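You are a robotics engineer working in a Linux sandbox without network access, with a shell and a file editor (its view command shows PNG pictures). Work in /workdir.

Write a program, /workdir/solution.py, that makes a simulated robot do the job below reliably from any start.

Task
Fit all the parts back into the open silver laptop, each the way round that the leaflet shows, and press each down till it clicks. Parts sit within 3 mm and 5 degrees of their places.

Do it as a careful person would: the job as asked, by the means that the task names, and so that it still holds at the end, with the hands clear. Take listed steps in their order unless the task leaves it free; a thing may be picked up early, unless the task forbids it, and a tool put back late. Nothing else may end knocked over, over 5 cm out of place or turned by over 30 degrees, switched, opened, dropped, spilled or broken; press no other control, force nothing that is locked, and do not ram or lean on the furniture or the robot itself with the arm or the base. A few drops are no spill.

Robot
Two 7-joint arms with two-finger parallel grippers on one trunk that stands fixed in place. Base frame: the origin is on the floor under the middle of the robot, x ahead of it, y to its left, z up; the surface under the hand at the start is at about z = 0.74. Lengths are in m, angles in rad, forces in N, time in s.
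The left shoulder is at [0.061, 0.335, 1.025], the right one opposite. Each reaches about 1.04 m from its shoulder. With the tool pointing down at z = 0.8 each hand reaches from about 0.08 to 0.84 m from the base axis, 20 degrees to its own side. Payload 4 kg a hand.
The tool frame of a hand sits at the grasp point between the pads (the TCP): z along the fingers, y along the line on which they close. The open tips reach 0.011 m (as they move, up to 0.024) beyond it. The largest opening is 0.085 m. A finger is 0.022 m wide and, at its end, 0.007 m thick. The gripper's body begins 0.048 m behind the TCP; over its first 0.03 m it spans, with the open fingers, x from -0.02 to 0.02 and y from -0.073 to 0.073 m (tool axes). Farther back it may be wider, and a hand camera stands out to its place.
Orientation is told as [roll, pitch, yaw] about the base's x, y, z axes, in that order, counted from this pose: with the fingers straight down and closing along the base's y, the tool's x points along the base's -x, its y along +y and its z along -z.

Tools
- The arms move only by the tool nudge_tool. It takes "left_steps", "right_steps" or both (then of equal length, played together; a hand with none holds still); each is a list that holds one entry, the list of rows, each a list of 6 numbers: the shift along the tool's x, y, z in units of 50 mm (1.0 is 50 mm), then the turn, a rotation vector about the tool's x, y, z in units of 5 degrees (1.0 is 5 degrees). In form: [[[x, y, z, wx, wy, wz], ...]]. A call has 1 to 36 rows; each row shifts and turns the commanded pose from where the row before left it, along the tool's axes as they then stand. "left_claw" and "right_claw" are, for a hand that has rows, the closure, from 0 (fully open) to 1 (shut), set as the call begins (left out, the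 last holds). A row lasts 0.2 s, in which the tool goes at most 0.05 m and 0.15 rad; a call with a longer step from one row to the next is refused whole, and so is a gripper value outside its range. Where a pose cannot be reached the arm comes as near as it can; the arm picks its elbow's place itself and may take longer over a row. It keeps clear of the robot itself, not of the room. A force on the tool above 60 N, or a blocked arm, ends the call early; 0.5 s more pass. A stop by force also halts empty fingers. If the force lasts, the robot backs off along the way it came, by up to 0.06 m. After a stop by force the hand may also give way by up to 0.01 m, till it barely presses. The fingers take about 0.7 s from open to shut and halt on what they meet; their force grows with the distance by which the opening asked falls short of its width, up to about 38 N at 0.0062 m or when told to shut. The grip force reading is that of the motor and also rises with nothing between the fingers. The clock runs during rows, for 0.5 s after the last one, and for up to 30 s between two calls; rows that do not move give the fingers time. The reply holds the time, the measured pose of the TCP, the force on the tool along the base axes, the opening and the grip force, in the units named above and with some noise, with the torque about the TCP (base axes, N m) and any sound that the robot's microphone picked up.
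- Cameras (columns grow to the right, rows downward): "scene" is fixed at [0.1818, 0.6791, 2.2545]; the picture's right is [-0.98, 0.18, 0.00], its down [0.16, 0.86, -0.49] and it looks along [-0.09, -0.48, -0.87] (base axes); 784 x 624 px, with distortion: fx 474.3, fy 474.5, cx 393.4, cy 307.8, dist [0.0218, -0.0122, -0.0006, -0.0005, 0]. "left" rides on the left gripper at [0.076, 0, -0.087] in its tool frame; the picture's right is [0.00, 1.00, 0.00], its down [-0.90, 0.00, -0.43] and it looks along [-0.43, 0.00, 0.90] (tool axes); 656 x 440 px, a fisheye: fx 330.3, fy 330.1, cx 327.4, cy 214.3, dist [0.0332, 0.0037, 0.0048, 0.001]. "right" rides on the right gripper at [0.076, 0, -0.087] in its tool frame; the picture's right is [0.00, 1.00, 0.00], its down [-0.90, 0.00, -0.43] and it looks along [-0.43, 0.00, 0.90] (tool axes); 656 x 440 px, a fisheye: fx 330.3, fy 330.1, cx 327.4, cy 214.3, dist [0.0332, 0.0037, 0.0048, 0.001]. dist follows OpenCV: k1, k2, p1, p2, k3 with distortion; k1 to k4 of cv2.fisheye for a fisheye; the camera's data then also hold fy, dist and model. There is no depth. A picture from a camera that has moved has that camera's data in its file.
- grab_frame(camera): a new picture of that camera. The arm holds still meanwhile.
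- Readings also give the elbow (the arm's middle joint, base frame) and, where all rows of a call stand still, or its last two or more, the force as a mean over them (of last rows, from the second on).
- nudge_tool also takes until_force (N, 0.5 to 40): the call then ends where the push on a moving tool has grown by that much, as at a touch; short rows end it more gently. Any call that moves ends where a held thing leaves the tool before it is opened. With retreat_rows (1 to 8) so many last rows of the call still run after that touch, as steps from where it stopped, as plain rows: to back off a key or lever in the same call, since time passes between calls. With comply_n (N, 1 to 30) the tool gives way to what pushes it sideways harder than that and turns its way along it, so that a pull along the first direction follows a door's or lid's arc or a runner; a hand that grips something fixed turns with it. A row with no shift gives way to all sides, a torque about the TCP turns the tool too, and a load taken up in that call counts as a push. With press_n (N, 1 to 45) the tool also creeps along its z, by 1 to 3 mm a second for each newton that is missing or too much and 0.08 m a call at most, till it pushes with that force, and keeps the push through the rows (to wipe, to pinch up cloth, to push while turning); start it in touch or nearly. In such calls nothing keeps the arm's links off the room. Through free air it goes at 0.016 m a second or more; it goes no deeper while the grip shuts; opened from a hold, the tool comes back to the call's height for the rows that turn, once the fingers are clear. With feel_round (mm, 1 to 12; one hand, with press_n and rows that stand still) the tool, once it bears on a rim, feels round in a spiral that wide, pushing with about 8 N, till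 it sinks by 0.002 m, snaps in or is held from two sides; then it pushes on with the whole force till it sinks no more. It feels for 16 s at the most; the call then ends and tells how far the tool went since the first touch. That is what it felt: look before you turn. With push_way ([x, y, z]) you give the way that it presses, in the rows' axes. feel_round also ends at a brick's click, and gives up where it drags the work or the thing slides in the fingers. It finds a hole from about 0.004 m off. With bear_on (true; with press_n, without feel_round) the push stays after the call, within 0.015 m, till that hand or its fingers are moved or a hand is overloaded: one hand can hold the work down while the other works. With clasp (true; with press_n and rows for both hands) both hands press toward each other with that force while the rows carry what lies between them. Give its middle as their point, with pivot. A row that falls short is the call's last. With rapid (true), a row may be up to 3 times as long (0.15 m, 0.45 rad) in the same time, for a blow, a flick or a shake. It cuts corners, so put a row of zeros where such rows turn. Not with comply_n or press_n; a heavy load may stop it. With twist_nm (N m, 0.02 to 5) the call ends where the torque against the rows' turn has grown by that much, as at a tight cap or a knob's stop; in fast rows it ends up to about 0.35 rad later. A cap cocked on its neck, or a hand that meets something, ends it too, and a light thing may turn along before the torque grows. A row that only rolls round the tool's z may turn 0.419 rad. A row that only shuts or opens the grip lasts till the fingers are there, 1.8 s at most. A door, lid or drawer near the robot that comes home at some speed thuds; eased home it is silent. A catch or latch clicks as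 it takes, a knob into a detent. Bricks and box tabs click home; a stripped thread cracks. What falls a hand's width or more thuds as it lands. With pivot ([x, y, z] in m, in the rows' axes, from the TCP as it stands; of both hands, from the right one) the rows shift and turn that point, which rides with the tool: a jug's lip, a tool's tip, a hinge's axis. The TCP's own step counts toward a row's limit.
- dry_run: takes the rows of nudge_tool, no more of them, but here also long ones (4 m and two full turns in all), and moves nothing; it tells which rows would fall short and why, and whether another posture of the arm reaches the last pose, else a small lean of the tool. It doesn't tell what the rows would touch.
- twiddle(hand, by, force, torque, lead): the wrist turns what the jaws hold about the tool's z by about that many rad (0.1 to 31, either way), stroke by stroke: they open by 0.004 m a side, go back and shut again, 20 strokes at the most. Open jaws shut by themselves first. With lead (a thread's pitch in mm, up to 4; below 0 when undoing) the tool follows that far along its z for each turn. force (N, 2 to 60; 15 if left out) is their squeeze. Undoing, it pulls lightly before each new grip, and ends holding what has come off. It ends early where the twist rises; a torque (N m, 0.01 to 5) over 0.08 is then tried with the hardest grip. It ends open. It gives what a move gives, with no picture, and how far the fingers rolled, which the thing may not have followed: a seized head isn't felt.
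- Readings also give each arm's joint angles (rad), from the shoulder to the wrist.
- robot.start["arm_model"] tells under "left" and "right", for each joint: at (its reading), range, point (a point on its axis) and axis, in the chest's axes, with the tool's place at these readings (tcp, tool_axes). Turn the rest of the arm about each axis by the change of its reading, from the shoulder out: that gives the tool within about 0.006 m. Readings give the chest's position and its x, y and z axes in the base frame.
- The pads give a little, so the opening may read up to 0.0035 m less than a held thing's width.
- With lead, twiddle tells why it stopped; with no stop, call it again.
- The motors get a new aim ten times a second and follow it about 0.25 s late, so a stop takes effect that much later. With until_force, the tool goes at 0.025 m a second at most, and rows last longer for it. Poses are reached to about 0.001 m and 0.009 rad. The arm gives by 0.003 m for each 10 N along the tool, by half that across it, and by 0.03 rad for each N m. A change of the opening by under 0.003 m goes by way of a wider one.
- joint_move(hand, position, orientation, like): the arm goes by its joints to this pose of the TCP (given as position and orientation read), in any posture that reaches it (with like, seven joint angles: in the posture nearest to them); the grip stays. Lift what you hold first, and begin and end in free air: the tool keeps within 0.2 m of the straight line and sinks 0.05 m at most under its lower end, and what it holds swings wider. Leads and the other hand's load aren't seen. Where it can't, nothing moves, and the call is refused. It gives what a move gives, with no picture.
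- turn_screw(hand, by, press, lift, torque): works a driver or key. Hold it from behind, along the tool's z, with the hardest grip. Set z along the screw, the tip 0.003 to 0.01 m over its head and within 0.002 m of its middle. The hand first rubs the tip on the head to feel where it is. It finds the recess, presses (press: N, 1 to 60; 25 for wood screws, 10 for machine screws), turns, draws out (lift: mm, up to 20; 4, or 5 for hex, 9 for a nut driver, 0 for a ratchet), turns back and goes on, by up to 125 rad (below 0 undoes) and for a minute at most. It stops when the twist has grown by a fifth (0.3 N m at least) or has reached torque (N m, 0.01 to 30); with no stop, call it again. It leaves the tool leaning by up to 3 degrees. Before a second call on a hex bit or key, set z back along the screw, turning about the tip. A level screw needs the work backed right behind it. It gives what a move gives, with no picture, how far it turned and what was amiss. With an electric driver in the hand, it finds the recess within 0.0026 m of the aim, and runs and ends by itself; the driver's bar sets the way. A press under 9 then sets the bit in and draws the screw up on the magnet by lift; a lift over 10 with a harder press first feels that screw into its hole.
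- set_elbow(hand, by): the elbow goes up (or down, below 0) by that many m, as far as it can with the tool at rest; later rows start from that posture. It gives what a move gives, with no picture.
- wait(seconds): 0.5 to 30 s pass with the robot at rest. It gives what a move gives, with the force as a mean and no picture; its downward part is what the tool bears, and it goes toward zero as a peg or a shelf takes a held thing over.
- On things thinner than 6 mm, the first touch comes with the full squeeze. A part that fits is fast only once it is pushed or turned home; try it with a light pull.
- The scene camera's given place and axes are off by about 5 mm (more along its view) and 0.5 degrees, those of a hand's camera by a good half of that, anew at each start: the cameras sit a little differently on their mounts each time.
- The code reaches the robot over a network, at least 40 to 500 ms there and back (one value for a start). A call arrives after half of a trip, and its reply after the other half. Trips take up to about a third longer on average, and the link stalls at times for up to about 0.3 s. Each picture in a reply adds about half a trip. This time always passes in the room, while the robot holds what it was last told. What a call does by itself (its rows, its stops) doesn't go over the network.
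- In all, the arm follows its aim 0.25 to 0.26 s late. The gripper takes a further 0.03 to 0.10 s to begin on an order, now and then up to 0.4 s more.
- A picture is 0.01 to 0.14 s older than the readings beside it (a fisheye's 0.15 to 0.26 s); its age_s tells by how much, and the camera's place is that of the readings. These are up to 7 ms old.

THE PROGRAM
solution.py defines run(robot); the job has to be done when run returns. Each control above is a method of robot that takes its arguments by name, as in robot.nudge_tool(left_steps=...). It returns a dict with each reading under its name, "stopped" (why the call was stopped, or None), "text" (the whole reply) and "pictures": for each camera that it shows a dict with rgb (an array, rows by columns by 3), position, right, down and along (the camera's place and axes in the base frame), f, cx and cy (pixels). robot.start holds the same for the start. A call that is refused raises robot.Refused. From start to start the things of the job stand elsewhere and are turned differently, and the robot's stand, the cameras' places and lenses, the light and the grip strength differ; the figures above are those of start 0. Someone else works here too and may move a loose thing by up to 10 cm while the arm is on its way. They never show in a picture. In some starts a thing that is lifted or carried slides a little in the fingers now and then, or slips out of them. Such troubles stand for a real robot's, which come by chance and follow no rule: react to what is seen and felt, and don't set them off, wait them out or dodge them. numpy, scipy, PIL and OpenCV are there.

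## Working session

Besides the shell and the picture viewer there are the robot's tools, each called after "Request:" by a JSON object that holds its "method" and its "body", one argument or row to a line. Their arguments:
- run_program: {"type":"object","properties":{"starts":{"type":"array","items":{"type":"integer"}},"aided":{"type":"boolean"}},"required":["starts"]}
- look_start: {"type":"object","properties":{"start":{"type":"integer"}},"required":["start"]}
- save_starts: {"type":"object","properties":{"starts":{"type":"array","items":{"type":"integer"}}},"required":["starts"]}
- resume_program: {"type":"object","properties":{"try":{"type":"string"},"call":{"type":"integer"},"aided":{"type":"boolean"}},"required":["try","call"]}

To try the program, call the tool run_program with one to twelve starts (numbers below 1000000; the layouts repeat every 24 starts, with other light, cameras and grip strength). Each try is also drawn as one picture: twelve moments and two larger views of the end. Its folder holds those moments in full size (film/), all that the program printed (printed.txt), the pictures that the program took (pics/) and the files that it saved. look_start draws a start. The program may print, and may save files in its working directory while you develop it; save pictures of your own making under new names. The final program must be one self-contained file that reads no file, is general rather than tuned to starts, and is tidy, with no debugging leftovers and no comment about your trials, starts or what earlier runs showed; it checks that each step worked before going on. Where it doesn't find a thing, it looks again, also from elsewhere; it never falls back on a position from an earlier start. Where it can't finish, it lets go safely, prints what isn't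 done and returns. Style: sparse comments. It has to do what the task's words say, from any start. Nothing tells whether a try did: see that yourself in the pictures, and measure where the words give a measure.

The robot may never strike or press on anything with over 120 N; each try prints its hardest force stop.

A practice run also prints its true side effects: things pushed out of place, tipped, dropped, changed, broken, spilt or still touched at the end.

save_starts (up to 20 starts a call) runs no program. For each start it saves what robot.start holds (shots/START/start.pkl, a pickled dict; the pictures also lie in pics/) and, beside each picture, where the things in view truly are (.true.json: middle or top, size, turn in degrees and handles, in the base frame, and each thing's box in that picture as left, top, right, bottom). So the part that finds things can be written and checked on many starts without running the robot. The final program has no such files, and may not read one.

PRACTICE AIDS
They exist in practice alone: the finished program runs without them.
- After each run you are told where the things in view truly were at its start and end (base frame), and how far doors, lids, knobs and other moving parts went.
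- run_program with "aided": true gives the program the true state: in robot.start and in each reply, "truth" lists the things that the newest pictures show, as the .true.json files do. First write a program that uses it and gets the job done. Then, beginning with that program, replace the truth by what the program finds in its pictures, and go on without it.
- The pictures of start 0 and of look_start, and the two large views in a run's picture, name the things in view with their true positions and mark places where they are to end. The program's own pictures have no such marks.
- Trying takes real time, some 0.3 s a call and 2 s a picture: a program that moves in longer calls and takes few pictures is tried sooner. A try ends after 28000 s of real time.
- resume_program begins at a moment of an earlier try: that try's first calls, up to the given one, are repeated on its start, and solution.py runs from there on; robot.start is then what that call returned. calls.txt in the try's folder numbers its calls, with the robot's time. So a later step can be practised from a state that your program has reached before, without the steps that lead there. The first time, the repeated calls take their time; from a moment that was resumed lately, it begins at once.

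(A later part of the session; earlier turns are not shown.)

```bash
cd /workdir && ls && wc -l dev/p[0-9]_*.py && cat dev/p0_head.py dev/p1_shapes.py dev/p2_models.py
```

```text
dev
lg.sh
mk.sh
pics
rs.sh
runs
shots
solution.py
start0
t.py
tl.py
tl.txt
   65 dev/p0_head.py
   76 dev/p1_shapes.py
  142 dev/p2_models.py
  239 dev/p3_vision.py
  156 dev/p4_arm.py
  130 dev/p5_scene.py
  196 dev/p6_plan.py
  412 dev/p7_job.py
 1416 total
"""Refit the parts of the silver laptop, in the order and the way round that its leaflet shows."""
import contextlib
import copy
import functools
import itertools
from collections import Counter, namedtuple

import cv2
import numpy as np
from scipy import fft
from scipy.optimize import least_squares
from scipy.spatial.transform import Rotation

BENCH_Z = 0.74
MM = 0.001


# Geometry: poses are 4 x 4 matrices.

def pose(position=(0, 0, 0), yaw=0.0, lean=(0, 0)):
    c, s = np.cos(yaw), np.sin(yaw)
    out = np.eye(4)
    out[:3, :3] = np.array([[c, -s, 0], [s, c, 0], [0, 0, 1]]) @ cv2.Rodrigues(np.array([*lean, 0.0]))[0]
    out[:3, 3] = position
    return out


def apply(frame, points):
    return np.asarray(points) @ frame[:3, :3].T + frame[:3, 3]


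def inv(frame):
    return np.linalg.inv(frame)


def shifted(frame, x=0.0, y=0.0, z=0.0):
    out = frame.copy()
    out[:3, 3] += (x, y, z)
    return out


def yaw_of(frame):
    return np.arctan2(frame[1, 0] - frame[0, 1], frame[0, 0] + frame[1, 1])


def lean_of(frame):
    return Rotation.from_matrix((pose(yaw=-yaw_of(frame)) @ frame)[:3, :3]).as_rotvec()[:2]


def levelled(frame):
    return pose(frame[:3, 3], yaw_of(frame))


def tilt_of(frame):
    return np.arccos(np.clip(frame[2, 2], -1, 1))


def wrap(angle, period=2 * np.pi):
    return (angle + period / 2) % period - period / 2


def apart(a, b):
    return np.linalg.norm(a[:2, 3] - b[:2, 3])


# Looks of things, in mm: flat faces drawn from the bottom up. A face's wall is the height of the
# side below its outline; faces with wall None give colour but no edges.

Face = namedtuple('Face', 'outline z colour wall', defaults=[0])


def box(x0, x1, y0, y1, radius=0):
    if not radius:
        return np.array([[x1, y1], [x0, y1], [x0, y0], [x1, y0]], float)
    corners = box(x0 + radius, x1 - radius, y0 + radius, y1 - radius)
    steps = np.linspace(0, 1, 4 if radius < 8 else 7)
    return np.array([corner + radius * np.array([np.cos(a), np.sin(a)])
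                     for k, corner in enumerate(corners) for a in (k + steps) * np.pi / 2])


def disc(x, y, radius):
    return box(x - radius, x + radius, y - radius, y + radius, radius)


class Model:
    def __init__(self, height, faces, piece=4.0):
        self.faces, self.height = faces, height * MM
        corners = np.vstack([face.outline for face in faces]) * MM
        self.low, self.high = corners.min(0), corners.max(0)
        self.radius = np.linalg.norm(corners, axis=1).max()
        self.top = max(face.z for face in faces) * MM
        self.corners = np.array(list(itertools.product(*zip(self.low, self.high), (0, self.top))))
        edges = np.array([edge for k in range(len(faces)) for edge in self._edges(k, piece)])
        self.middle, self.half, self.wall = edges[:, :3] * MM, edges[:, 3:6] * MM, edges[:, 6] * MM
        self.contrast = edges[:, 7:]
        grid = itertools.product(*np.linspace(self.low, self.high, 32)[1:-1].T / MM)
        covered = [(point, faces[k]) for point in grid if (k := self._face_at(point)) >= 0]
        self.dots = np.array([(*point, face.z) for point, face in covered]) * MM
        self.colours = np.array([face.colour for _, face in covered], np.float32)

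    def _face_at(self, point):
        inside = [k for k, face in enumerate(self.faces)
                  if cv2.pointPolygonTest(face.outline.astype(np.float32), tuple(point), False) > 0]
        return max(inside, default=-1)

    def _edges(self, k, piece):
        face = self.faces[k]
        if face.wall is None:
            return
        for a, b in zip(face.outline, np.roll(face.outline, -1, 0)):
            length = np.linalg.norm(b - a)
            count = int(np.ceil(length / piece - 0.1))
            for i in range(count):
                middle = a + (b - a) * (i + 0.5) / count
                normal = np.array([b[1] - a[1], a[0] - b[0]]) / length
                beyond = self._face_at(middle + 0.6 * normal)
                if self._face_at(middle - 0.6 * normal) != k or beyond > k:
                    continue
                contrast = np.subtract(face.colour, self.faces[beyond].colour) * (beyond >= 0)
                contrast = contrast / max(np.linalg.norm(contrast), 1)
                yield [*middle, face.z, *(b - a) / count / 2, 0, face.wall, *contrast]

    def draw(self, yaw, scale, ground):
        """Top view with scale metres per pixel and its weights, with a rim of ground if given."""
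        rim, fine = 0.003 + 0.04 * self.radius, 3
        half = int((self.radius + rim) / scale) + 1
        size = (2 * half + 1) * fine
        image = np.full((size, size, 3), ground or self.faces[0].colour, np.uint8)
        weight = np.zeros((size, size), np.uint8)
        turn = np.array([[np.cos(yaw), np.sin(yaw)], [-np.sin(yaw), np.cos(yaw)]])
        for face in self.faces:
            points = [np.round(face.outline @ turn * MM * fine / scale + (size - 1) / 2).astype(np.int32)]
            cv2.fillPoly(image, points, face.colour)
            cv2.fillPoly(weight, points, 255)
            if ground:
                cv2.polylines(weight, points, True, 255, int(2 * rim * fine / scale))
        image, weight = (cv2.resize(a, (2 * half + 1,) * 2, interpolation=cv2.INTER_AREA)
                         for a in (image, weight))
        return image.astype(np.float32), weight.astype(np.float32) / 255


MAT, PINK = (125, 146, 128), (190, 145, 155)
WHITE, SHINY, STEEL, GREY = (225, 222, 215), (195, 195, 190), (160, 158, 155), (88, 88, 90)
DARK, BLACK = (62, 61, 58), (45, 44, 42)
GREEN, BLUE, OLIVE = (66, 112, 70), (52, 88, 145), (100, 108, 60)
YELLOW, GOLD, COPPER, ORANGE = (225, 190, 60), (205, 170, 85), (195, 125, 75), (225, 125, 60)

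LAPTOP = Model(12.5, [
    Face(box(-170, 170, -118, 118), 15.5, STEEL, None),
    Face(box(-167.5, 167.5, -115.55, 115.55), 15.5, GREY),
    Face(box(160, 170, -92, 48), 10, GREY, None),
    Face(box(-170, -160, -118, -35), 10, GREY, None),
    Face(box(-86.1, 86.1, 59.9, 98.1), 10.4, DARK),
    Face(box(-150.2, -113.8, 78.9, 93.1), 10.4, DARK),
    Face(box(113.8, 150.2, 78.9, 93.1), 10.4, DARK),
    Face(box(-136.2, -87.8, -100.2, -51.8), 10.3, DARK),
    Face(box(-162, -150, -102, -48), 14.3, BLACK, 3.8),
    Face(box(140, 158.1, 4, 36.2), 13.2, DARK, 2.7),
    Face(box(135.9, 158.1, -84, -27.8), 13.2, DARK, 2.7),
    Face(box(35.9, 124.1, -24, 40.1), 10.2, STEEL),
    Face(box(44.6, 115.5, -15, 31.1), 10.9, DARK),
    Face(box(26, 128.1, -110, -29.9), 10.2, STEEL),
    Face(box(-50, 27, -110, -99), 10.2, STEEL, None),
    Face(box(36.6, 55.5, -73, -51), 14.4, DARK, 3.9),
    Face(np.array([[24.2, 48.2], [-163.8, 48.2], [-163.8, -38], [-76, -38], [-76, -95], [24.2, -95]]),
         13.6, GREEN, 1.4),
    Face(box(-145.1, -102.9, 34.9, 45.1), 13.6, WHITE),
    Face(box(-168, -150, 17.5, 32), 20, STEEL, None),
    Face(box(-67.8, -8.2, 15, 37), 16.8, WHITE),
    Face(box(-62, -14, 42, 46), 16.8, WHITE, None),
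    Face(box(-43, -17, -31, -5), 14.5, OLIVE, None),
    Face(box(19, 35, -10, 26), 15, BLACK, None),
    Face(box(35, 38, -8, 24), 14, GOLD),
    Face(box(19, 27.5, -76, -48), 15, BLACK, None),
    Face(box(-81, -51, -113, -99), 16, STEEL, None),
    Face(box(131, 161, -113, -99), 16, STEEL, None),
    *[Face(disc(x, y, 3.55), 13.7, GOLD) for x, y in ((-158, 42), (-86, 42), (18, 42), (-70, -89), (18, -89))],
    *[Face(disc(x, y, 2.05), 15, GOLD) for x, y in
      ((-160, 108), (-100, 108), (100, 108), (160, 108), (-160, 58), (160, 54))],
], piece=7)
LEAFLET_EDGE = Model(5, [
    Face(box(-14, 20, -226, 226), 0, MAT, None),
    Face(box(0, 20, -210, 210), 5, WHITE),
], piece=20)
SHEET = Model(0, [Face(box(4, 301, -210, 210), 2, WHITE)], piece=15)
SHEET.middle, SHEET.half = (apply(pose(lean=(0, -np.pi / 3)), points) for points in (SHEET.middle, SHEET.half))
FAN = Model(10.8, [
    Face(box(-28, 28, -28, 28, 3), 10.7, STEEL),
    Face(box(-28, -22.5, -24, 24), 11.2, YELLOW),
    Face(disc(0.9, 0, 20.9), 10.9, (55, 55, 55)),
    Face(box(-6.1, 7.9, -3.6, 3.6), 10.7, (190, 188, 182)),
])
PIPE = Model(6, [
    Face(box(-75.5, -59.5, -51, 4), 5, (150, 95, 55), None),
    Face(box(41.8, 75.2, 17.3, 50.7), 5, (215, 152, 85), 4.8),
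    Face(np.array([[41.5, 37.8], [-39, 37.8], [-52, 36.8], [-62, 33.6], [-68.8, 27.8], [-71.3, 20], [-71.3, -51],
                   [-63.7, -51], [-63.7, 19], [-62, 23.7], [-58, 26.9], [-50.5, 29.2], [-39, 30.2], [41.5, 30.2]]),
         7.7, COPPER),
    Face(box(40, 73, 30.2, 37.8), 7.7, COPPER, None),
    Face(box(-71.3, -63.7, -51, -20), 7.7, COPPER, None),
], piece=6)
RAM = Model(2.5, [
    Face(box(-33.7, 33.7, -15, 15), 2.2, GREEN, 0.8),
    Face(box(-32, 32, 11.6, 15), 2.3, GOLD),
    Face(box(3, 29.2, -9.6, 2.8), 3.6, (195, 193, 188)),
    Face(box(-29.6, -18.2, -10.7, 3.7), 3, GREY, None),
    Face(box(-14.6, -3.2, -10.7, 3.7), 3, GREY, None),
    Face(box(-15, 15, 4.5, 9.7), 3, DARK),
])
CELL = Model(5.3, [
    Face(disc(0, 0, 10.2), 5.1, YELLOW, 4.8),
    Face(disc(0, 0, 6.2), 5.5, SHINY),
])
WIFI = Model(3, [
    Face(box(-13.5, 13.5, -15, 15), 1.3, GREEN, 0.8),
    Face(box(-13.5, -11, -13, 13), 1.3, GOLD, None),
    Face(box(-10.5, 10.5, -10.3, 12.4), 3.9, WHITE),
    Face(box(-7.6, 7.6, -3, 9.4), 3.9, STEEL),
    *[Face(box(x - 1, x + 1, -3, 9.4), 3.9, STEEL, None) for x in (-6.6, 6.6)],
    Face(disc(1, -12.7, 1.3), 2, GOLD, None),
    Face(disc(7, -12.7, 1.3), 2, GOLD, None),
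], piece=3)
CHARGER = Model(5, [
    Face(box(-13, 13, -20, 20), 1.3, GREEN, 1.2),
    Face(box(-11.3, -6.9, -5.1, 5.1), 3.7, WHITE),
    Face(box(-4, 12.5, -6.6, 6.6), 11.3, YELLOW, 9.7),
], piece=3)
PORTS = Model(4, [
    Face(box(-15, 15, -32, 32), 1.3, BLUE, 0.8),
    Face(box(-12.7, -7.4, -9.1, 9.1), 3.4, WHITE),
    Face(box(-2, 14.9, 3.9, 18), 8.2, SHINY),
    Face(box(-2, 14.9, -18, -3.9), 8.2, SHINY),
])
DISK = Model(8.2, [
    Face(box(-38.9, 38.9, -26.7, 26.7), 8, (180, 178, 175)),
    Face(box(-27.8, 34.9, -22, 22), 8.3, WHITE, None),
    Face(box(-24, 29, -18, 7), 8.3, (185, 182, 175), None),
    Face(box(-27.8, 34.9, 11.9, 22.9), 8.3, ORANGE),
    Face(box(-39, -33.3, -17.5, 17.5), 8.2, DARK),
])
SPEAKER = Model(10, [
    Face(box(-22, 22, -11, 11), 9.3, BLACK, 8.5),
    Face(box(-14.3, 14.3, -8.7, 8.7, 5.5), 10.1, (180, 178, 170)),
    Face(box(-11.4, 11.4, -6, 6, 4), 10.2, BLACK),
    Face(disc(-18, 0, 2.65), 10.3, (105, 135, 195)),
    Face(disc(18, 0, 2.65), 10.3, (105, 135, 195)),
])
BATTERY = Model(10.5, [
    Face(box(-89.8, 89.8, -22.9, 22.9), 10.1, (56, 54, 52), 9.2),
    Face(box(-79.9, -54.5, -22.9, -12), 10.9, (200, 195, 185), 4.8),
    Face(box(44, 76.4, -14.6, 1.9), 10.8, (175, 175, 175)),
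    Face(box(-35, 75, 8, 14), 10.8, GREY, None),
], piece=6)

# A grip: its middle, the turn of the closing line from the part's y axis, the part's width there,
# the finger tips' height over the part's foot (mm, degrees) and how much it is disliked.
Grip = namedtuple('Grip', 'x y turn width tips cost')
# A kind of part: its bays in the laptop, how many turns of it look alike, and spots to press on.
Kind = namedtuple('Kind', 'name model bays symmetry grips spots')

LEAFLET_ORDER = [
    Kind('fan', FAN, [(-112, -76, 10.7)], 1,
         [Grip(0, 0, 0, 56, 4, 0), Grip(0, 0, 90, 56, 4, 0)], [(0, 0, 11)]),
    Kind('heat pipe', PIPE, [(-88.5, -52, 14.6)], 1,
         [Grip(0, 34, 0, 8, 2.5, 0), Grip(58.5, 34, 90, 34, 1.5, 6)], [(58.5, 34, 8), (0, 34, 8)]),
    Kind('ram board', RAM, [(-38, 26, 16.8)], 1,
         [Grip(0, 0, 0, 30, -2, 0), Grip(0, 0, 90, 67.6, -2, 4)], [(0, 0, 3.6)]),
    Kind('clock cell', CELL, [(92, -64, 12.8)], 4,
         [Grip(0, 0, turn, 20.4, 1, 0) for turn in (0, 90)], [(0, 0, 5.5)]),
    Kind('wifi module', WIFI, [(46, -62, 14.6)], 1,
         [Grip(0, 0, 90, 27, -2.5, 0), Grip(0, 0, 0, 30, -2.5, 0), Grip(0, 1, 90, 21.2, 0.5, 2),
          Grip(0, 1, 0, 23.4, 0.5, 2.5)], [(0, 0, 4)]),
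    Kind('charging board', CHARGER, [(149, 20, 13.6)], 1,
         [Grip(4.2, 0, 90, 16.5, 5, 0), Grip(4.2, 0, 0, 13.2, 5, 1.2)], [(2, 0, 11.3)]),
    Kind('port board', PORTS, [(147, -56, 13.6)], 1,
         [Grip(6.5, 0, 0, 36, 3, 0), Grip(6.5, 0, 90, 17, 4.4, 1.5)], [(2, 0, 8.2)]),
    Kind('disk', DISK, [(80, 8, 11.5)], 1,
         [Grip(0, 0, 0, 54, 2.5, 0), Grip(0, 0, 90, 78, 3.5, 3)], [(0, 0, 8.3)]),
    Kind('speaker', SPEAKER, [(-132, 86, 10.6), (132, 86, 10.6)], 2,
         [Grip(0, 0, 0, 22, 2.5, 0), Grip(0, 0, 90, 44, 4, 1)], [(0, 0, 10.2)]),
    Kind('battery', BATTERY, [(0, 79, 10.6)], 1,
         [Grip(0, 0, 0, 46, 3.5, 0)], [(0, 0, 10.8)]),
]
```

```bash
cd /workdir && cat dev/p3_vision.py dev/p4_arm.py
```

```text
# Vision. A hand's frame has its origin at the TCP and is level when the fingers point down.

TOOL = np.diag([-1.0, 1, -1, 1])
LENS = pose((-0.0763, 0, 0.0869), np.pi / 2, (np.pi - 0.4448, 0))
TONES = np.array([[1 / 3, 1 / 3, 1 / 3], [1.2, -1.2, 0], [0.45, 0.45, -0.9]], np.float32)
# Leeway of a fitted pose: x, y, z in mm, then turns about them in degrees.
LYING, ANYHOW = (5, 5, 0.01, 0.01, 0.01, 5), (5, 5, 5, 4, 4, 5)
GRIPPED, SLID = np.array([(3, 1, 0.4, 0.4, 0.8, 0.5), (0.7, 0.7, 1.2, 1, 5, 0.5)])
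# How far edges are sought in the rounds of a fit, in pixels.
NARROW, BROAD = (6, 4, 2.5), (14, 9, 6, 4, 2.5)


def tip_depth(opening):
    """How far the finger tips reach beyond the TCP; they swing on links."""
    return np.sqrt(0.0572 ** 2 - (opening / 2 - 0.0054) ** 2) - 0.0328


def nudged(frame, change):
    return frame @ pose(change[:3], change[5], change[3:5])


class View:
    """A picture from a hand camera. The array mount holds that camera's mounting error."""

    def __init__(self, picture, hand, opening, mount):
        self.hand, self.mount = hand, mount
        self.focal = np.array([picture['f'], picture.get('fy', picture['f'])])
        self.centre = np.array([picture['cx'], picture['cy']])
        self.dist = np.array(picture['dist'][:4])
        self.image = picture['rgb'].astype(np.float32)
        self.free = np.zeros(self.image.shape[:2], np.uint8)
        self.free[3:-45, 3:-3] = 1
        pad, tip = opening / 2, tip_depth(opening)
        finger = [(pad - 0.001, 0.001), (pad + 0.008, 0.001), (pad + 0.017, -0.02),
                  (pad + 0.02, -0.04), (pad - 0.001, -0.04)]
        links = [(pad, -0.042), (pad + 0.036, -0.042), (0.075, -0.09), (0.003, -0.085)]
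        for side, (half, profile) in itertools.product((1, -1), ((0.012, finger), (0.02, links))):
            points = [(x, side * y, -tip - z) for x in (-half, half) for y, z in profile]
            self.free = self.without([apply(hand, points)]).free

    @property
    def lens(self):
        return nudged(self.hand @ LENS, self.mount)

    def project(self, points):
        local = apply(inv(self.lens), points)
        off_axis = np.hypot(local[..., 0], local[..., 1]) + 1e-12
        angle = np.arctan2(off_axis, local[..., 2])
        bent = angle * np.polyval([*self.dist[::-1], 1], angle ** 2)
        return local[..., :2] * (bent / off_axis)[..., None] * self.focal + self.centre

    def without(self, bodies):
        """The same view with these convex bodies masked out."""
        view = copy.copy(self)
        view.free = self.free.copy()
        for body in bodies:
            filled = (body[:, None] + body[None]).reshape(-1, 3) / 2
            hull = cv2.convexHull(np.clip(self.project(filled), -2000, 2000).astype(np.int32))
            cv2.fillConvexPoly(view.free, hull, 0)
            cv2.polylines(view.free, [hull], True, 0, 5)
        return view


def sample(image, pixels, how=cv2.INTER_LINEAR):
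    return cv2.remap(image, np.clip(pixels, -9999, 9999).astype(np.float32), None, how)


def top_view(views, centre, reach, scale):
    """Stitch the views on the level plane through centre; columns run along x, rows along y."""
    xs, ys = (c + np.arange(-int(r / scale), int(r / scale) + 1) * scale for c, r in zip(centre, reach))
    points = np.stack([*np.meshgrid(xs, ys), np.full((len(ys), len(xs)), centre[2])], -1)
    image, best = np.zeros(points.shape, np.float32), np.zeros(points.shape[:2])
    for view in views:
        pixels, offset = view.project(points), points - view.lens[:3, 3]
        height = abs(offset[0, 0, 2])
        merit = sample(view.free, pixels, cv2.INTER_NEAREST) * height / np.linalg.norm(offset, axis=-1) ** 3
        soft = cv2.GaussianBlur(view.image, (0, 0), max(0.3, 0.35 * scale * view.focal[0] / height))
        image = np.where((merit > best)[..., None], sample(soft, pixels), image)
        best = np.maximum(best, merit)
    return points, image, (best > 0).astype(np.float32)


def white_balance(view):
    """Gains that give the mat, the greener half of what is seen on the bench, its own colour."""
    _, image, seen = top_view([view], (0.55, 0, BENCH_Z), (0.3, 0.48), 0.005)
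    colours = image[seen > 0]
    green = colours[:, 1] / (colours[:, 0] + colours[:, 2] + 1)
    return np.float32(MAT / np.median(colours[green > np.median(green)], 0))


def likeness(both, spread_a, spread_b):
    """A correlation that also asks for similar contrast."""
    return both / (0.7 * np.sqrt(spread_a * spread_b) + 0.15 * (spread_a + spread_b))


def match(views, model, centre, reach, scale, yaws, ground, count=1, shown=0.6):
    """The best (likeness, pose) pairs for a level model whose foot is within reach of centre."""
    margin = 1.04 * model.radius + 0.003 + 2 * scale
    points, image, valid = top_view(views, np.add(centre, (0, 0, model.height)), np.add(reach, margin), scale)
    tones = image @ TONES.T * valid[..., None]
    shape = [fft.next_fast_len(n, True) for n in valid.shape]
    seen = fft.rfft2(np.array([*tones.transpose(2, 0, 1), (tones ** 2).sum(-1), valid]), shape)
    best = turned = None
    for yaw in yaws:
        drawn, weight = model.draw(yaw, scale, ground)
        drawn = cv2.GaussianBlur(drawn, (0, 0), 0.6) @ TONES.T
        layers = np.array([*drawn.transpose(2, 0, 1), (drawn ** 2).sum(-1), np.ones_like(weight)])
        want = fft.rfft2(layers * weight, shape).conj()
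        size = len(weight)
        sums = fft.irfft2(np.array([(seen[:3] * want[:3]).sum(0), seen[0] * want[4], seen[4] * want[0],
                                    seen[3] * want[4], seen[4] * want[3], seen[4] * want[4]]), shape)
        sums = sums[:, :valid.shape[0] - size + 1, :valid.shape[1] - size + 1]
        share = sums[5] / weight.sum()
        both, a, b, aa, bb = sums[:5] / np.maximum(sums[5], 1)
        score = likeness(both - a * b, np.maximum(aa - a * a, 1), np.maximum(bb - b * b, 1))
        score = np.where(share > shown, score - 0.1 * (1 - share), -1)
        if best is None:
            best, turned = np.full(score.shape, -2.0), np.zeros(score.shape)
        turned[score > best] = yaw
        best = np.maximum(best, score)
    found = []
    for _ in range(count):
        row, column = np.unravel_index(best.argmax(), best.shape)
        x, y, _ = points[row + size // 2, column + size // 2]
        found.append((best[row, column], pose((x, y, centre[2]), turned[row, column])))
        cv2.circle(best, (int(column), int(row)), int(0.02 / scale), -2, -1)
    return found


def find_edges(view, model, place, span):
    """Model points, the pixels of their edges within span pixels, the normals there, and weights."""
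    outward = np.cross(model.half, (0, 0, 1))
    facing = ((apply(inv(place), view.lens[:3, 3]) - model.middle) * outward).sum(1) > 0
    points = model.middle - np.outer(model.wall * facing, (0, 0, 1))
    pixels = view.project(apply(place, points))
    along = (view.project(apply(place, points + model.half)) - view.project(apply(place, points - model.half))) / 2
    normal = along[:, ::-1] * (-1, 1) / (np.linalg.norm(along, axis=1, keepdims=True) + 1e-9)
    steps = np.arange(-span - 1, span + 1.1, 0.5)
    lines = pixels[:, None] + normal[:, None] * steps[:, None]
    profile = np.mean([sample(view.image, lines + along[:, None] * t, cv2.INTER_CUBIC)
                       for t in np.linspace(-0.8, 0.8, 7)], 0)
    slope = cv2.GaussianBlur(profile[:, :-2] - profile[:, 2:], (5, 1), 1.0)
    strength = np.where(model.contrast.any(1)[:, None], (slope * model.contrast[:, None]).sum(-1),
                        np.linalg.norm(slope, axis=-1))
    before, here, after = strength[:, :-2], strength[:, 1:-1], strength[:, 2:]
    peaks = (here > before) & (here >= after) & (here > 2.5)
    merit = peaks * np.sqrt(np.abs(here)) * np.exp(-(steps[2:-2] / span) ** 2)
    pick = (np.arange(len(points)), merit.argmax(1))
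    bend = np.minimum(before[pick] + after[pick] - 2 * here[pick], -1e-6)
    offset = steps[2:-2][pick[1]] + np.clip(0.25 * (before[pick] - after[pick]) / bend, -0.5, 0.5)
    ends = pixels[:, None] + along[:, None] * np.array([[-0.8], [0], [0.8]])
    visible = sample(view.free, ends, cv2.INTER_NEAREST).all(1)
    weight = peaks[pick] * np.sqrt(np.clip(here[pick] / 20, 0, 1) * np.clip(np.linalg.norm(along, axis=1) / 4, 0, 1))
    weight *= np.where(model.wall * facing > 0, 0.5, 1)
    return points[visible], (pixels + normal * offset[:, None])[visible], normal[visible], weight[visible]


def fit(views, model, place, slack, mount=None, spans=NARROW):
    """Fit a pose to the edges in the views, within the leeway slack.

    Gives the pose and the share of its edges that were seen, in the direction where that is least.
    A given mounting error is fitted in place.
    """
    leeway = np.r_[np.multiply(slack[:3], MM), np.radians(slack[3:])]
    mount_leeway = np.array([0.004] * 3 + [0.006] * 3)
    state = np.zeros(6) if mount is None else np.r_[np.zeros(6), mount / mount_leeway]

    def misses(state):
        if mount is not None:
            mount[:] = state[6:] * mount_leeway
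        moved = nudged(place, state[:6] * leeway)
        return np.concatenate([((view.project(apply(moved, points)) - pixels) * normal).sum(1)
                               for view, (points, pixels, normal, _) in zip(views, edges)])

    for span in spans:
        edges = [find_edges(view, model, nudged(place, state[:6] * leeway), span) for view in views]
        weight = np.concatenate([edge[3] for edge in edges])
        for width in (span, span / 3, span / 5):
            trust = weight / np.sqrt(1 + (misses(state) / width) ** 2)
            state = least_squares(lambda s: np.r_[misses(s) * trust, s], state, max_nfev=3, method='trf',
                                  x_scale=100).x
    normals = np.concatenate([edge[2] for edge in edges])
    tolerance = max(1.2, 0.7 * MM * views[0].focal[0] / np.linalg.norm((views[0].lens - place)[:3, 3]))
    close = normals[(np.abs(misses(state)) < tolerance) & (weight > 0)]
    overall = len(close) / (len(normals) + 1) * np.eye(2)
    shares = np.linalg.solve(normals.T @ normals + 3 * np.eye(2), close.T @ close + 3 * overall)
    return nudged(place, state[:6] * leeway), np.linalg.eigvals(shares).real.min()


Sighting = namedtuple('Sighting', 'merit place')
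NOTHING = Sighting(0, None)


def best_of(sightings):
    return max(sightings, key=lambda sighting: sighting.merit, default=NOTHING)


def colours_seen(view, model, place):
    pixels = view.project(apply(place, model.dots))[None]
    return sample(view.image, pixels)[0], sample(view.free, pixels, cv2.INTER_NEAREST)[0] > 0


def clearest(views, model, place):
    return max(views, key=lambda view: colours_seen(view, model, place)[1].mean() ** 2
               / np.linalg.norm(view.lens[:3, 3] - place[:3, 3]))


def sight(view, model, guess, slack):
    """Fit a pose and rate it from 0 to 1 by its edges and its colours."""
    if colours_seen(view, model, guess)[1].mean() < 0.25:
        return NOTHING
    place, support = fit([view], model, guess, slack)
    colours, shown = colours_seen(view, model, place)
    if shown.mean() < 0.25:
        return NOTHING
    a, b = (c[shown] @ TONES.T - (c[shown].mean(), 0, 0) for c in (colours, model.colours))
    alike = likeness((a * b).sum(), (a * a).sum(), (b * b).sum())
    return Sighting(0.6 * support + 0.4 * alike, place)


def recognise(views, kind, centre, reach, levels, count=1, allowed=lambda place: True):
    """The best sighting of a part within reach of centre; levels are (height, colour of the ground)."""
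    model, best = kind.model, NOTHING
    scale = np.clip(model.radius / 16, 0.0012, 0.004)
    turns = int(min(2.5 * model.radius / scale, 60) / kind.symmetry) + 1
    yaws = np.arange(turns) / turns * 2 * np.pi / kind.symmetry
    for height, ground in levels:
        slack = LYING if ground else ANYHOW
        for score, guess in match(views, model, (*centre[:2], BENCH_Z + height), reach, scale, yaws, ground, count):
            view = clearest(views, model, guess)
            found = sight(view, model, guess, slack) if allowed(guess) else NOTHING
            if found.merit > max(best.merit - 0.15, 0.3):
                ways = (1, 2, 3) if np.ptp(model.high - model.low) < 0.005 else (2,)
                turned = [found.place @ pose(yaw=k * np.pi / 2) for k in ways if kind.symmetry == 1]
                merit, place = best_of([found, *(sight(view, model, other, slack) for other in turned)])
                best = best_of([best, Sighting(merit + 0.2 * (max(score, 0) - 0.7) - 0.03 * (not ground), place)])
    return best



# Moving an arm.

UPPER_ARM, FOREARM, WRIST = 0.4208, 0.3143, 0.3095
SHORTEST, LONGEST = 0.31, 0.724
WIDEST, FINGER = 0.085, 0.011


class Mishap(Exception):
    """A step did not go as planned."""


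@functools.lru_cache(None)
def hand_balls(opening):
    """Balls (x, y, z, radius) round the fingers, their links, the gripper, the wrist and the camera."""
    pad, tip = opening / 2 / MM, tip_depth(opening) / MM
    paired = [(8, pad + 3, 3 - tip, 5), (7, pad + 5, 18 - tip, 6), (6, pad + 10, 35 - tip, 10),
              (5, pad + 24, 51 - tip, 8), (0, pad / 2 + 41, 64 - tip, 9), (0, 59, 80 - tip, 10),
              (0, 58, 96 - tip, 11), (0, pad / 2 + 10, 55, 21)]
    single = [(0, 0, 100, 44), (0, 0, 140, 44), (0, 0, 185, 50), (0, 0, 245, 52), (0, 0, 310, 62),
              (-78, 0, 97, 27), (-50, 0, 130, 27)]
    return MM * np.array([(i * x, j * y, z, r) for x, y, z, r in paired for i in (1, -1) for j in (1, -1)] + single)


def angle_between(a, b):
    return np.arccos(np.clip(((a[:3, :3] * b[:3, :3]).sum() - 1) / 2, -1, 1))


def blend(start, end, share):
    return pose(start[:3, 3] + share * (end[:3, 3] - start[:3, 3]),
                yaw_of(start) + share * wrap(yaw_of(end) - yaw_of(start)),
                lean_of(start) + share * (lean_of(end) - lean_of(start)))


def between(start, end, step):
    """Poses on the straight line from start to end, without the start."""
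    count = int(max(np.linalg.norm((end - start)[:3, 3]) / step, angle_between(start, end) / 0.1)) + 1
    return [blend(start, end, k / count) for k in range(1, count + 1)]


def taken_from(picture):
    lens = pose(picture['position'])
    lens[:3, :3] = Rotation.from_matrix(np.array([picture['right'], picture['down'], picture['along']]).T).as_matrix()
    return lens @ inv(LENS)


class Arm:
    def __init__(self, robot, name, readings):
        self.robot, self.name, self.readings = robot, name, readings
        self.side = 1 if name == 'left' else -1
        joints = robot.start['arm_model'][name]['point']
        self.shoulder = np.add(robot.start['chest position'], [*joints[0][:2], joints[1][2]])
        self.aim = self.hand
        self.mount = np.zeros(6)
        self.balance = np.ones(3, np.float32)
        self.clicks = 0

    def read(self, what):
        return self.readings[f'{self.name}_{what}']

    @property
    def hand(self):
        out = pose(self.read('position'))
        out[:3, :3] = Rotation.from_euler('xyz', self.read('orientation')).as_matrix()
        return out

    def wrist(self, hand):
        """Distance, bearing and height of the wrist from the shoulder."""
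        x, y, z = hand[:3, 3] + WRIST * hand[:3, 2] - self.shoulder
        return np.array([np.hypot(x, y), np.arctan2(y, x), z])

    def under_wrist(self, distance, bearing, z, yaw, lean=(0, 0)):
        hand = pose((0, 0, z), yaw, lean)
        hand[:2, 3] = self.shoulder[:2] + distance * np.array([np.cos(bearing), np.sin(bearing)]) - WRIST * hand[:2, 2]
        return hand

    def posture(self, hand):
        """With the elbow up: the arm's stretch, the wrist's bend and the last joint's turn from its end."""
        distance, bearing, height = self.wrist(hand)
        stretch = np.hypot(distance, height)
        fold = np.arccos(np.clip((FOREARM ** 2 + stretch ** 2 - UPPER_ARM ** 2) / (2 * FOREARM * stretch), -1, 1))
        forearm = hand[:3, :3].T @ pose(yaw=bearing, lean=(0, fold - np.arctan2(distance, -height)))[:3, :3]
        return stretch, forearm[2, 0], self.side * np.arctan2(forearm[1, 2], -forearm[0, 2]) % (2 * np.pi)

    def ease(self, hand):
        """About how many metres a pose lies inside the arm's limits."""
        stretch, bend, twist = self.posture(hand)
        return min(LONGEST - stretch, stretch - SHORTEST, 0.05 * (bend - 0.33), 0.03 * (2.85 - abs(twist - np.pi)))

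    def swing(self, start, end):
        """Poses that take the wrist round the shoulder and turn the hand as its last joint allows."""
        first, last = (np.r_[self.wrist(hand)[:2], hand[2, 3], yaw_of(hand), lean_of(hand)] for hand in (start, end))
        rough = self.side * (self.posture(end)[2] - self.posture(start)[2]) + last[1] - first[1]
        last[3] = first[3] + rough + wrap(last[3] - first[3] - rough)
        change = np.abs(last - first)
        length = np.linalg.norm([change[0], max(first[0], last[0]) * change[1], change[2]])
        length += WRIST * (np.hypot(*change[4:]) + change[3] * max(tilt_of(start), tilt_of(end)))
        count = int(max(length / 0.045, (change[3] + np.hypot(*change[4:])) / 0.14)) + 1
        return [self.under_wrist(*row[:4], row[4:]) for row in np.linspace(first, last, count + 1)[1:]]

    def play(self, path, opening=None, **options):
        """Go through the poses; gives the reason if the move was stopped."""
        if opening is not None:
            options[f'{self.name}_claw'] = float(np.clip(1 - opening / WIDEST, 0, 1))
        for first in range(0, len(path), 36):
            poses, rows = [self.aim, *path[first:first + 36]], []
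            for a, b in zip(poses, poses[1:]):
                step = TOOL @ inv(a) @ b @ TOOL
                turn = Rotation.from_matrix(step[:3, :3]).as_rotvec(degrees=True)
                rows.append(np.r_[step[:3, 3] / 0.05, turn / 5].round(7).tolist())
            reply = self.robot.nudge_tool(**{f'{self.name}_steps': [rows]}, **options)
            self.readings.update(reply)
            self.clicks += any(sound in str(reply.get('heard')) for sound in ('snap', 'click'))
            self.aim = poses[-1]
            if reply['stopped']:
                self.aim = self.hand if 'measured' in reply['stopped'] else self.stopping_point(poses)
                return reply['stopped']
        return None

    def stopping_point(self, poses):
        hand, points = self.hand, []
        for a, b in zip(poses, poses[1:]):
            way = (b - a)[:3] * (0.1, 0.1, 0.1, 1)
            gone = (hand - a)[:3] * (0.1, 0.1, 0.1, 1)
            points.append(blend(a, b, np.clip((gone * way).sum() / ((way * way).sum() + 1e-12), -3, 3)))
        misses = [np.linalg.norm((hand - point)[:3] * (0.1, 0.1, 0.1, 1)) for point in points]
        return points[np.argmin(misses)] if min(misses) < 0.004 else hand

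    def follow(self, path, opening=None):
        stopped = self.play(path, opening)
        if stopped:
            raise Mishap(stopped)

    def line(self, end, step=0.012):
        return between(self.aim, end, step)

    def touch(self, depth, force, step=0.001):
        """Sink until the push has grown by force; tells whether it did."""
        return bool(self.play(self.line(shifted(self.aim, z=-depth), step), until_force=force))

    def view(self, picture):
        view = View(picture, blend(self.hand, taken_from(picture), 0.5), self.read('opening'), self.mount)
        view.image *= self.balance
        return view

    def look(self):
        """A picture; it is taken again if the hand was still creeping."""
        for again in (False, True):
            if again:
                self.play([self.aim])
            picture = self.robot.grab_frame(camera=self.name)['pictures'][self.name]
            creep = pose((0, 0, 0.06)) @ inv(self.hand) @ taken_from(picture) @ pose((0, 0, -0.06))
            if apart(creep, pose()) < MM and angle_between(creep, pose()) < 0.007:
                break
        return self.view(picture)
```

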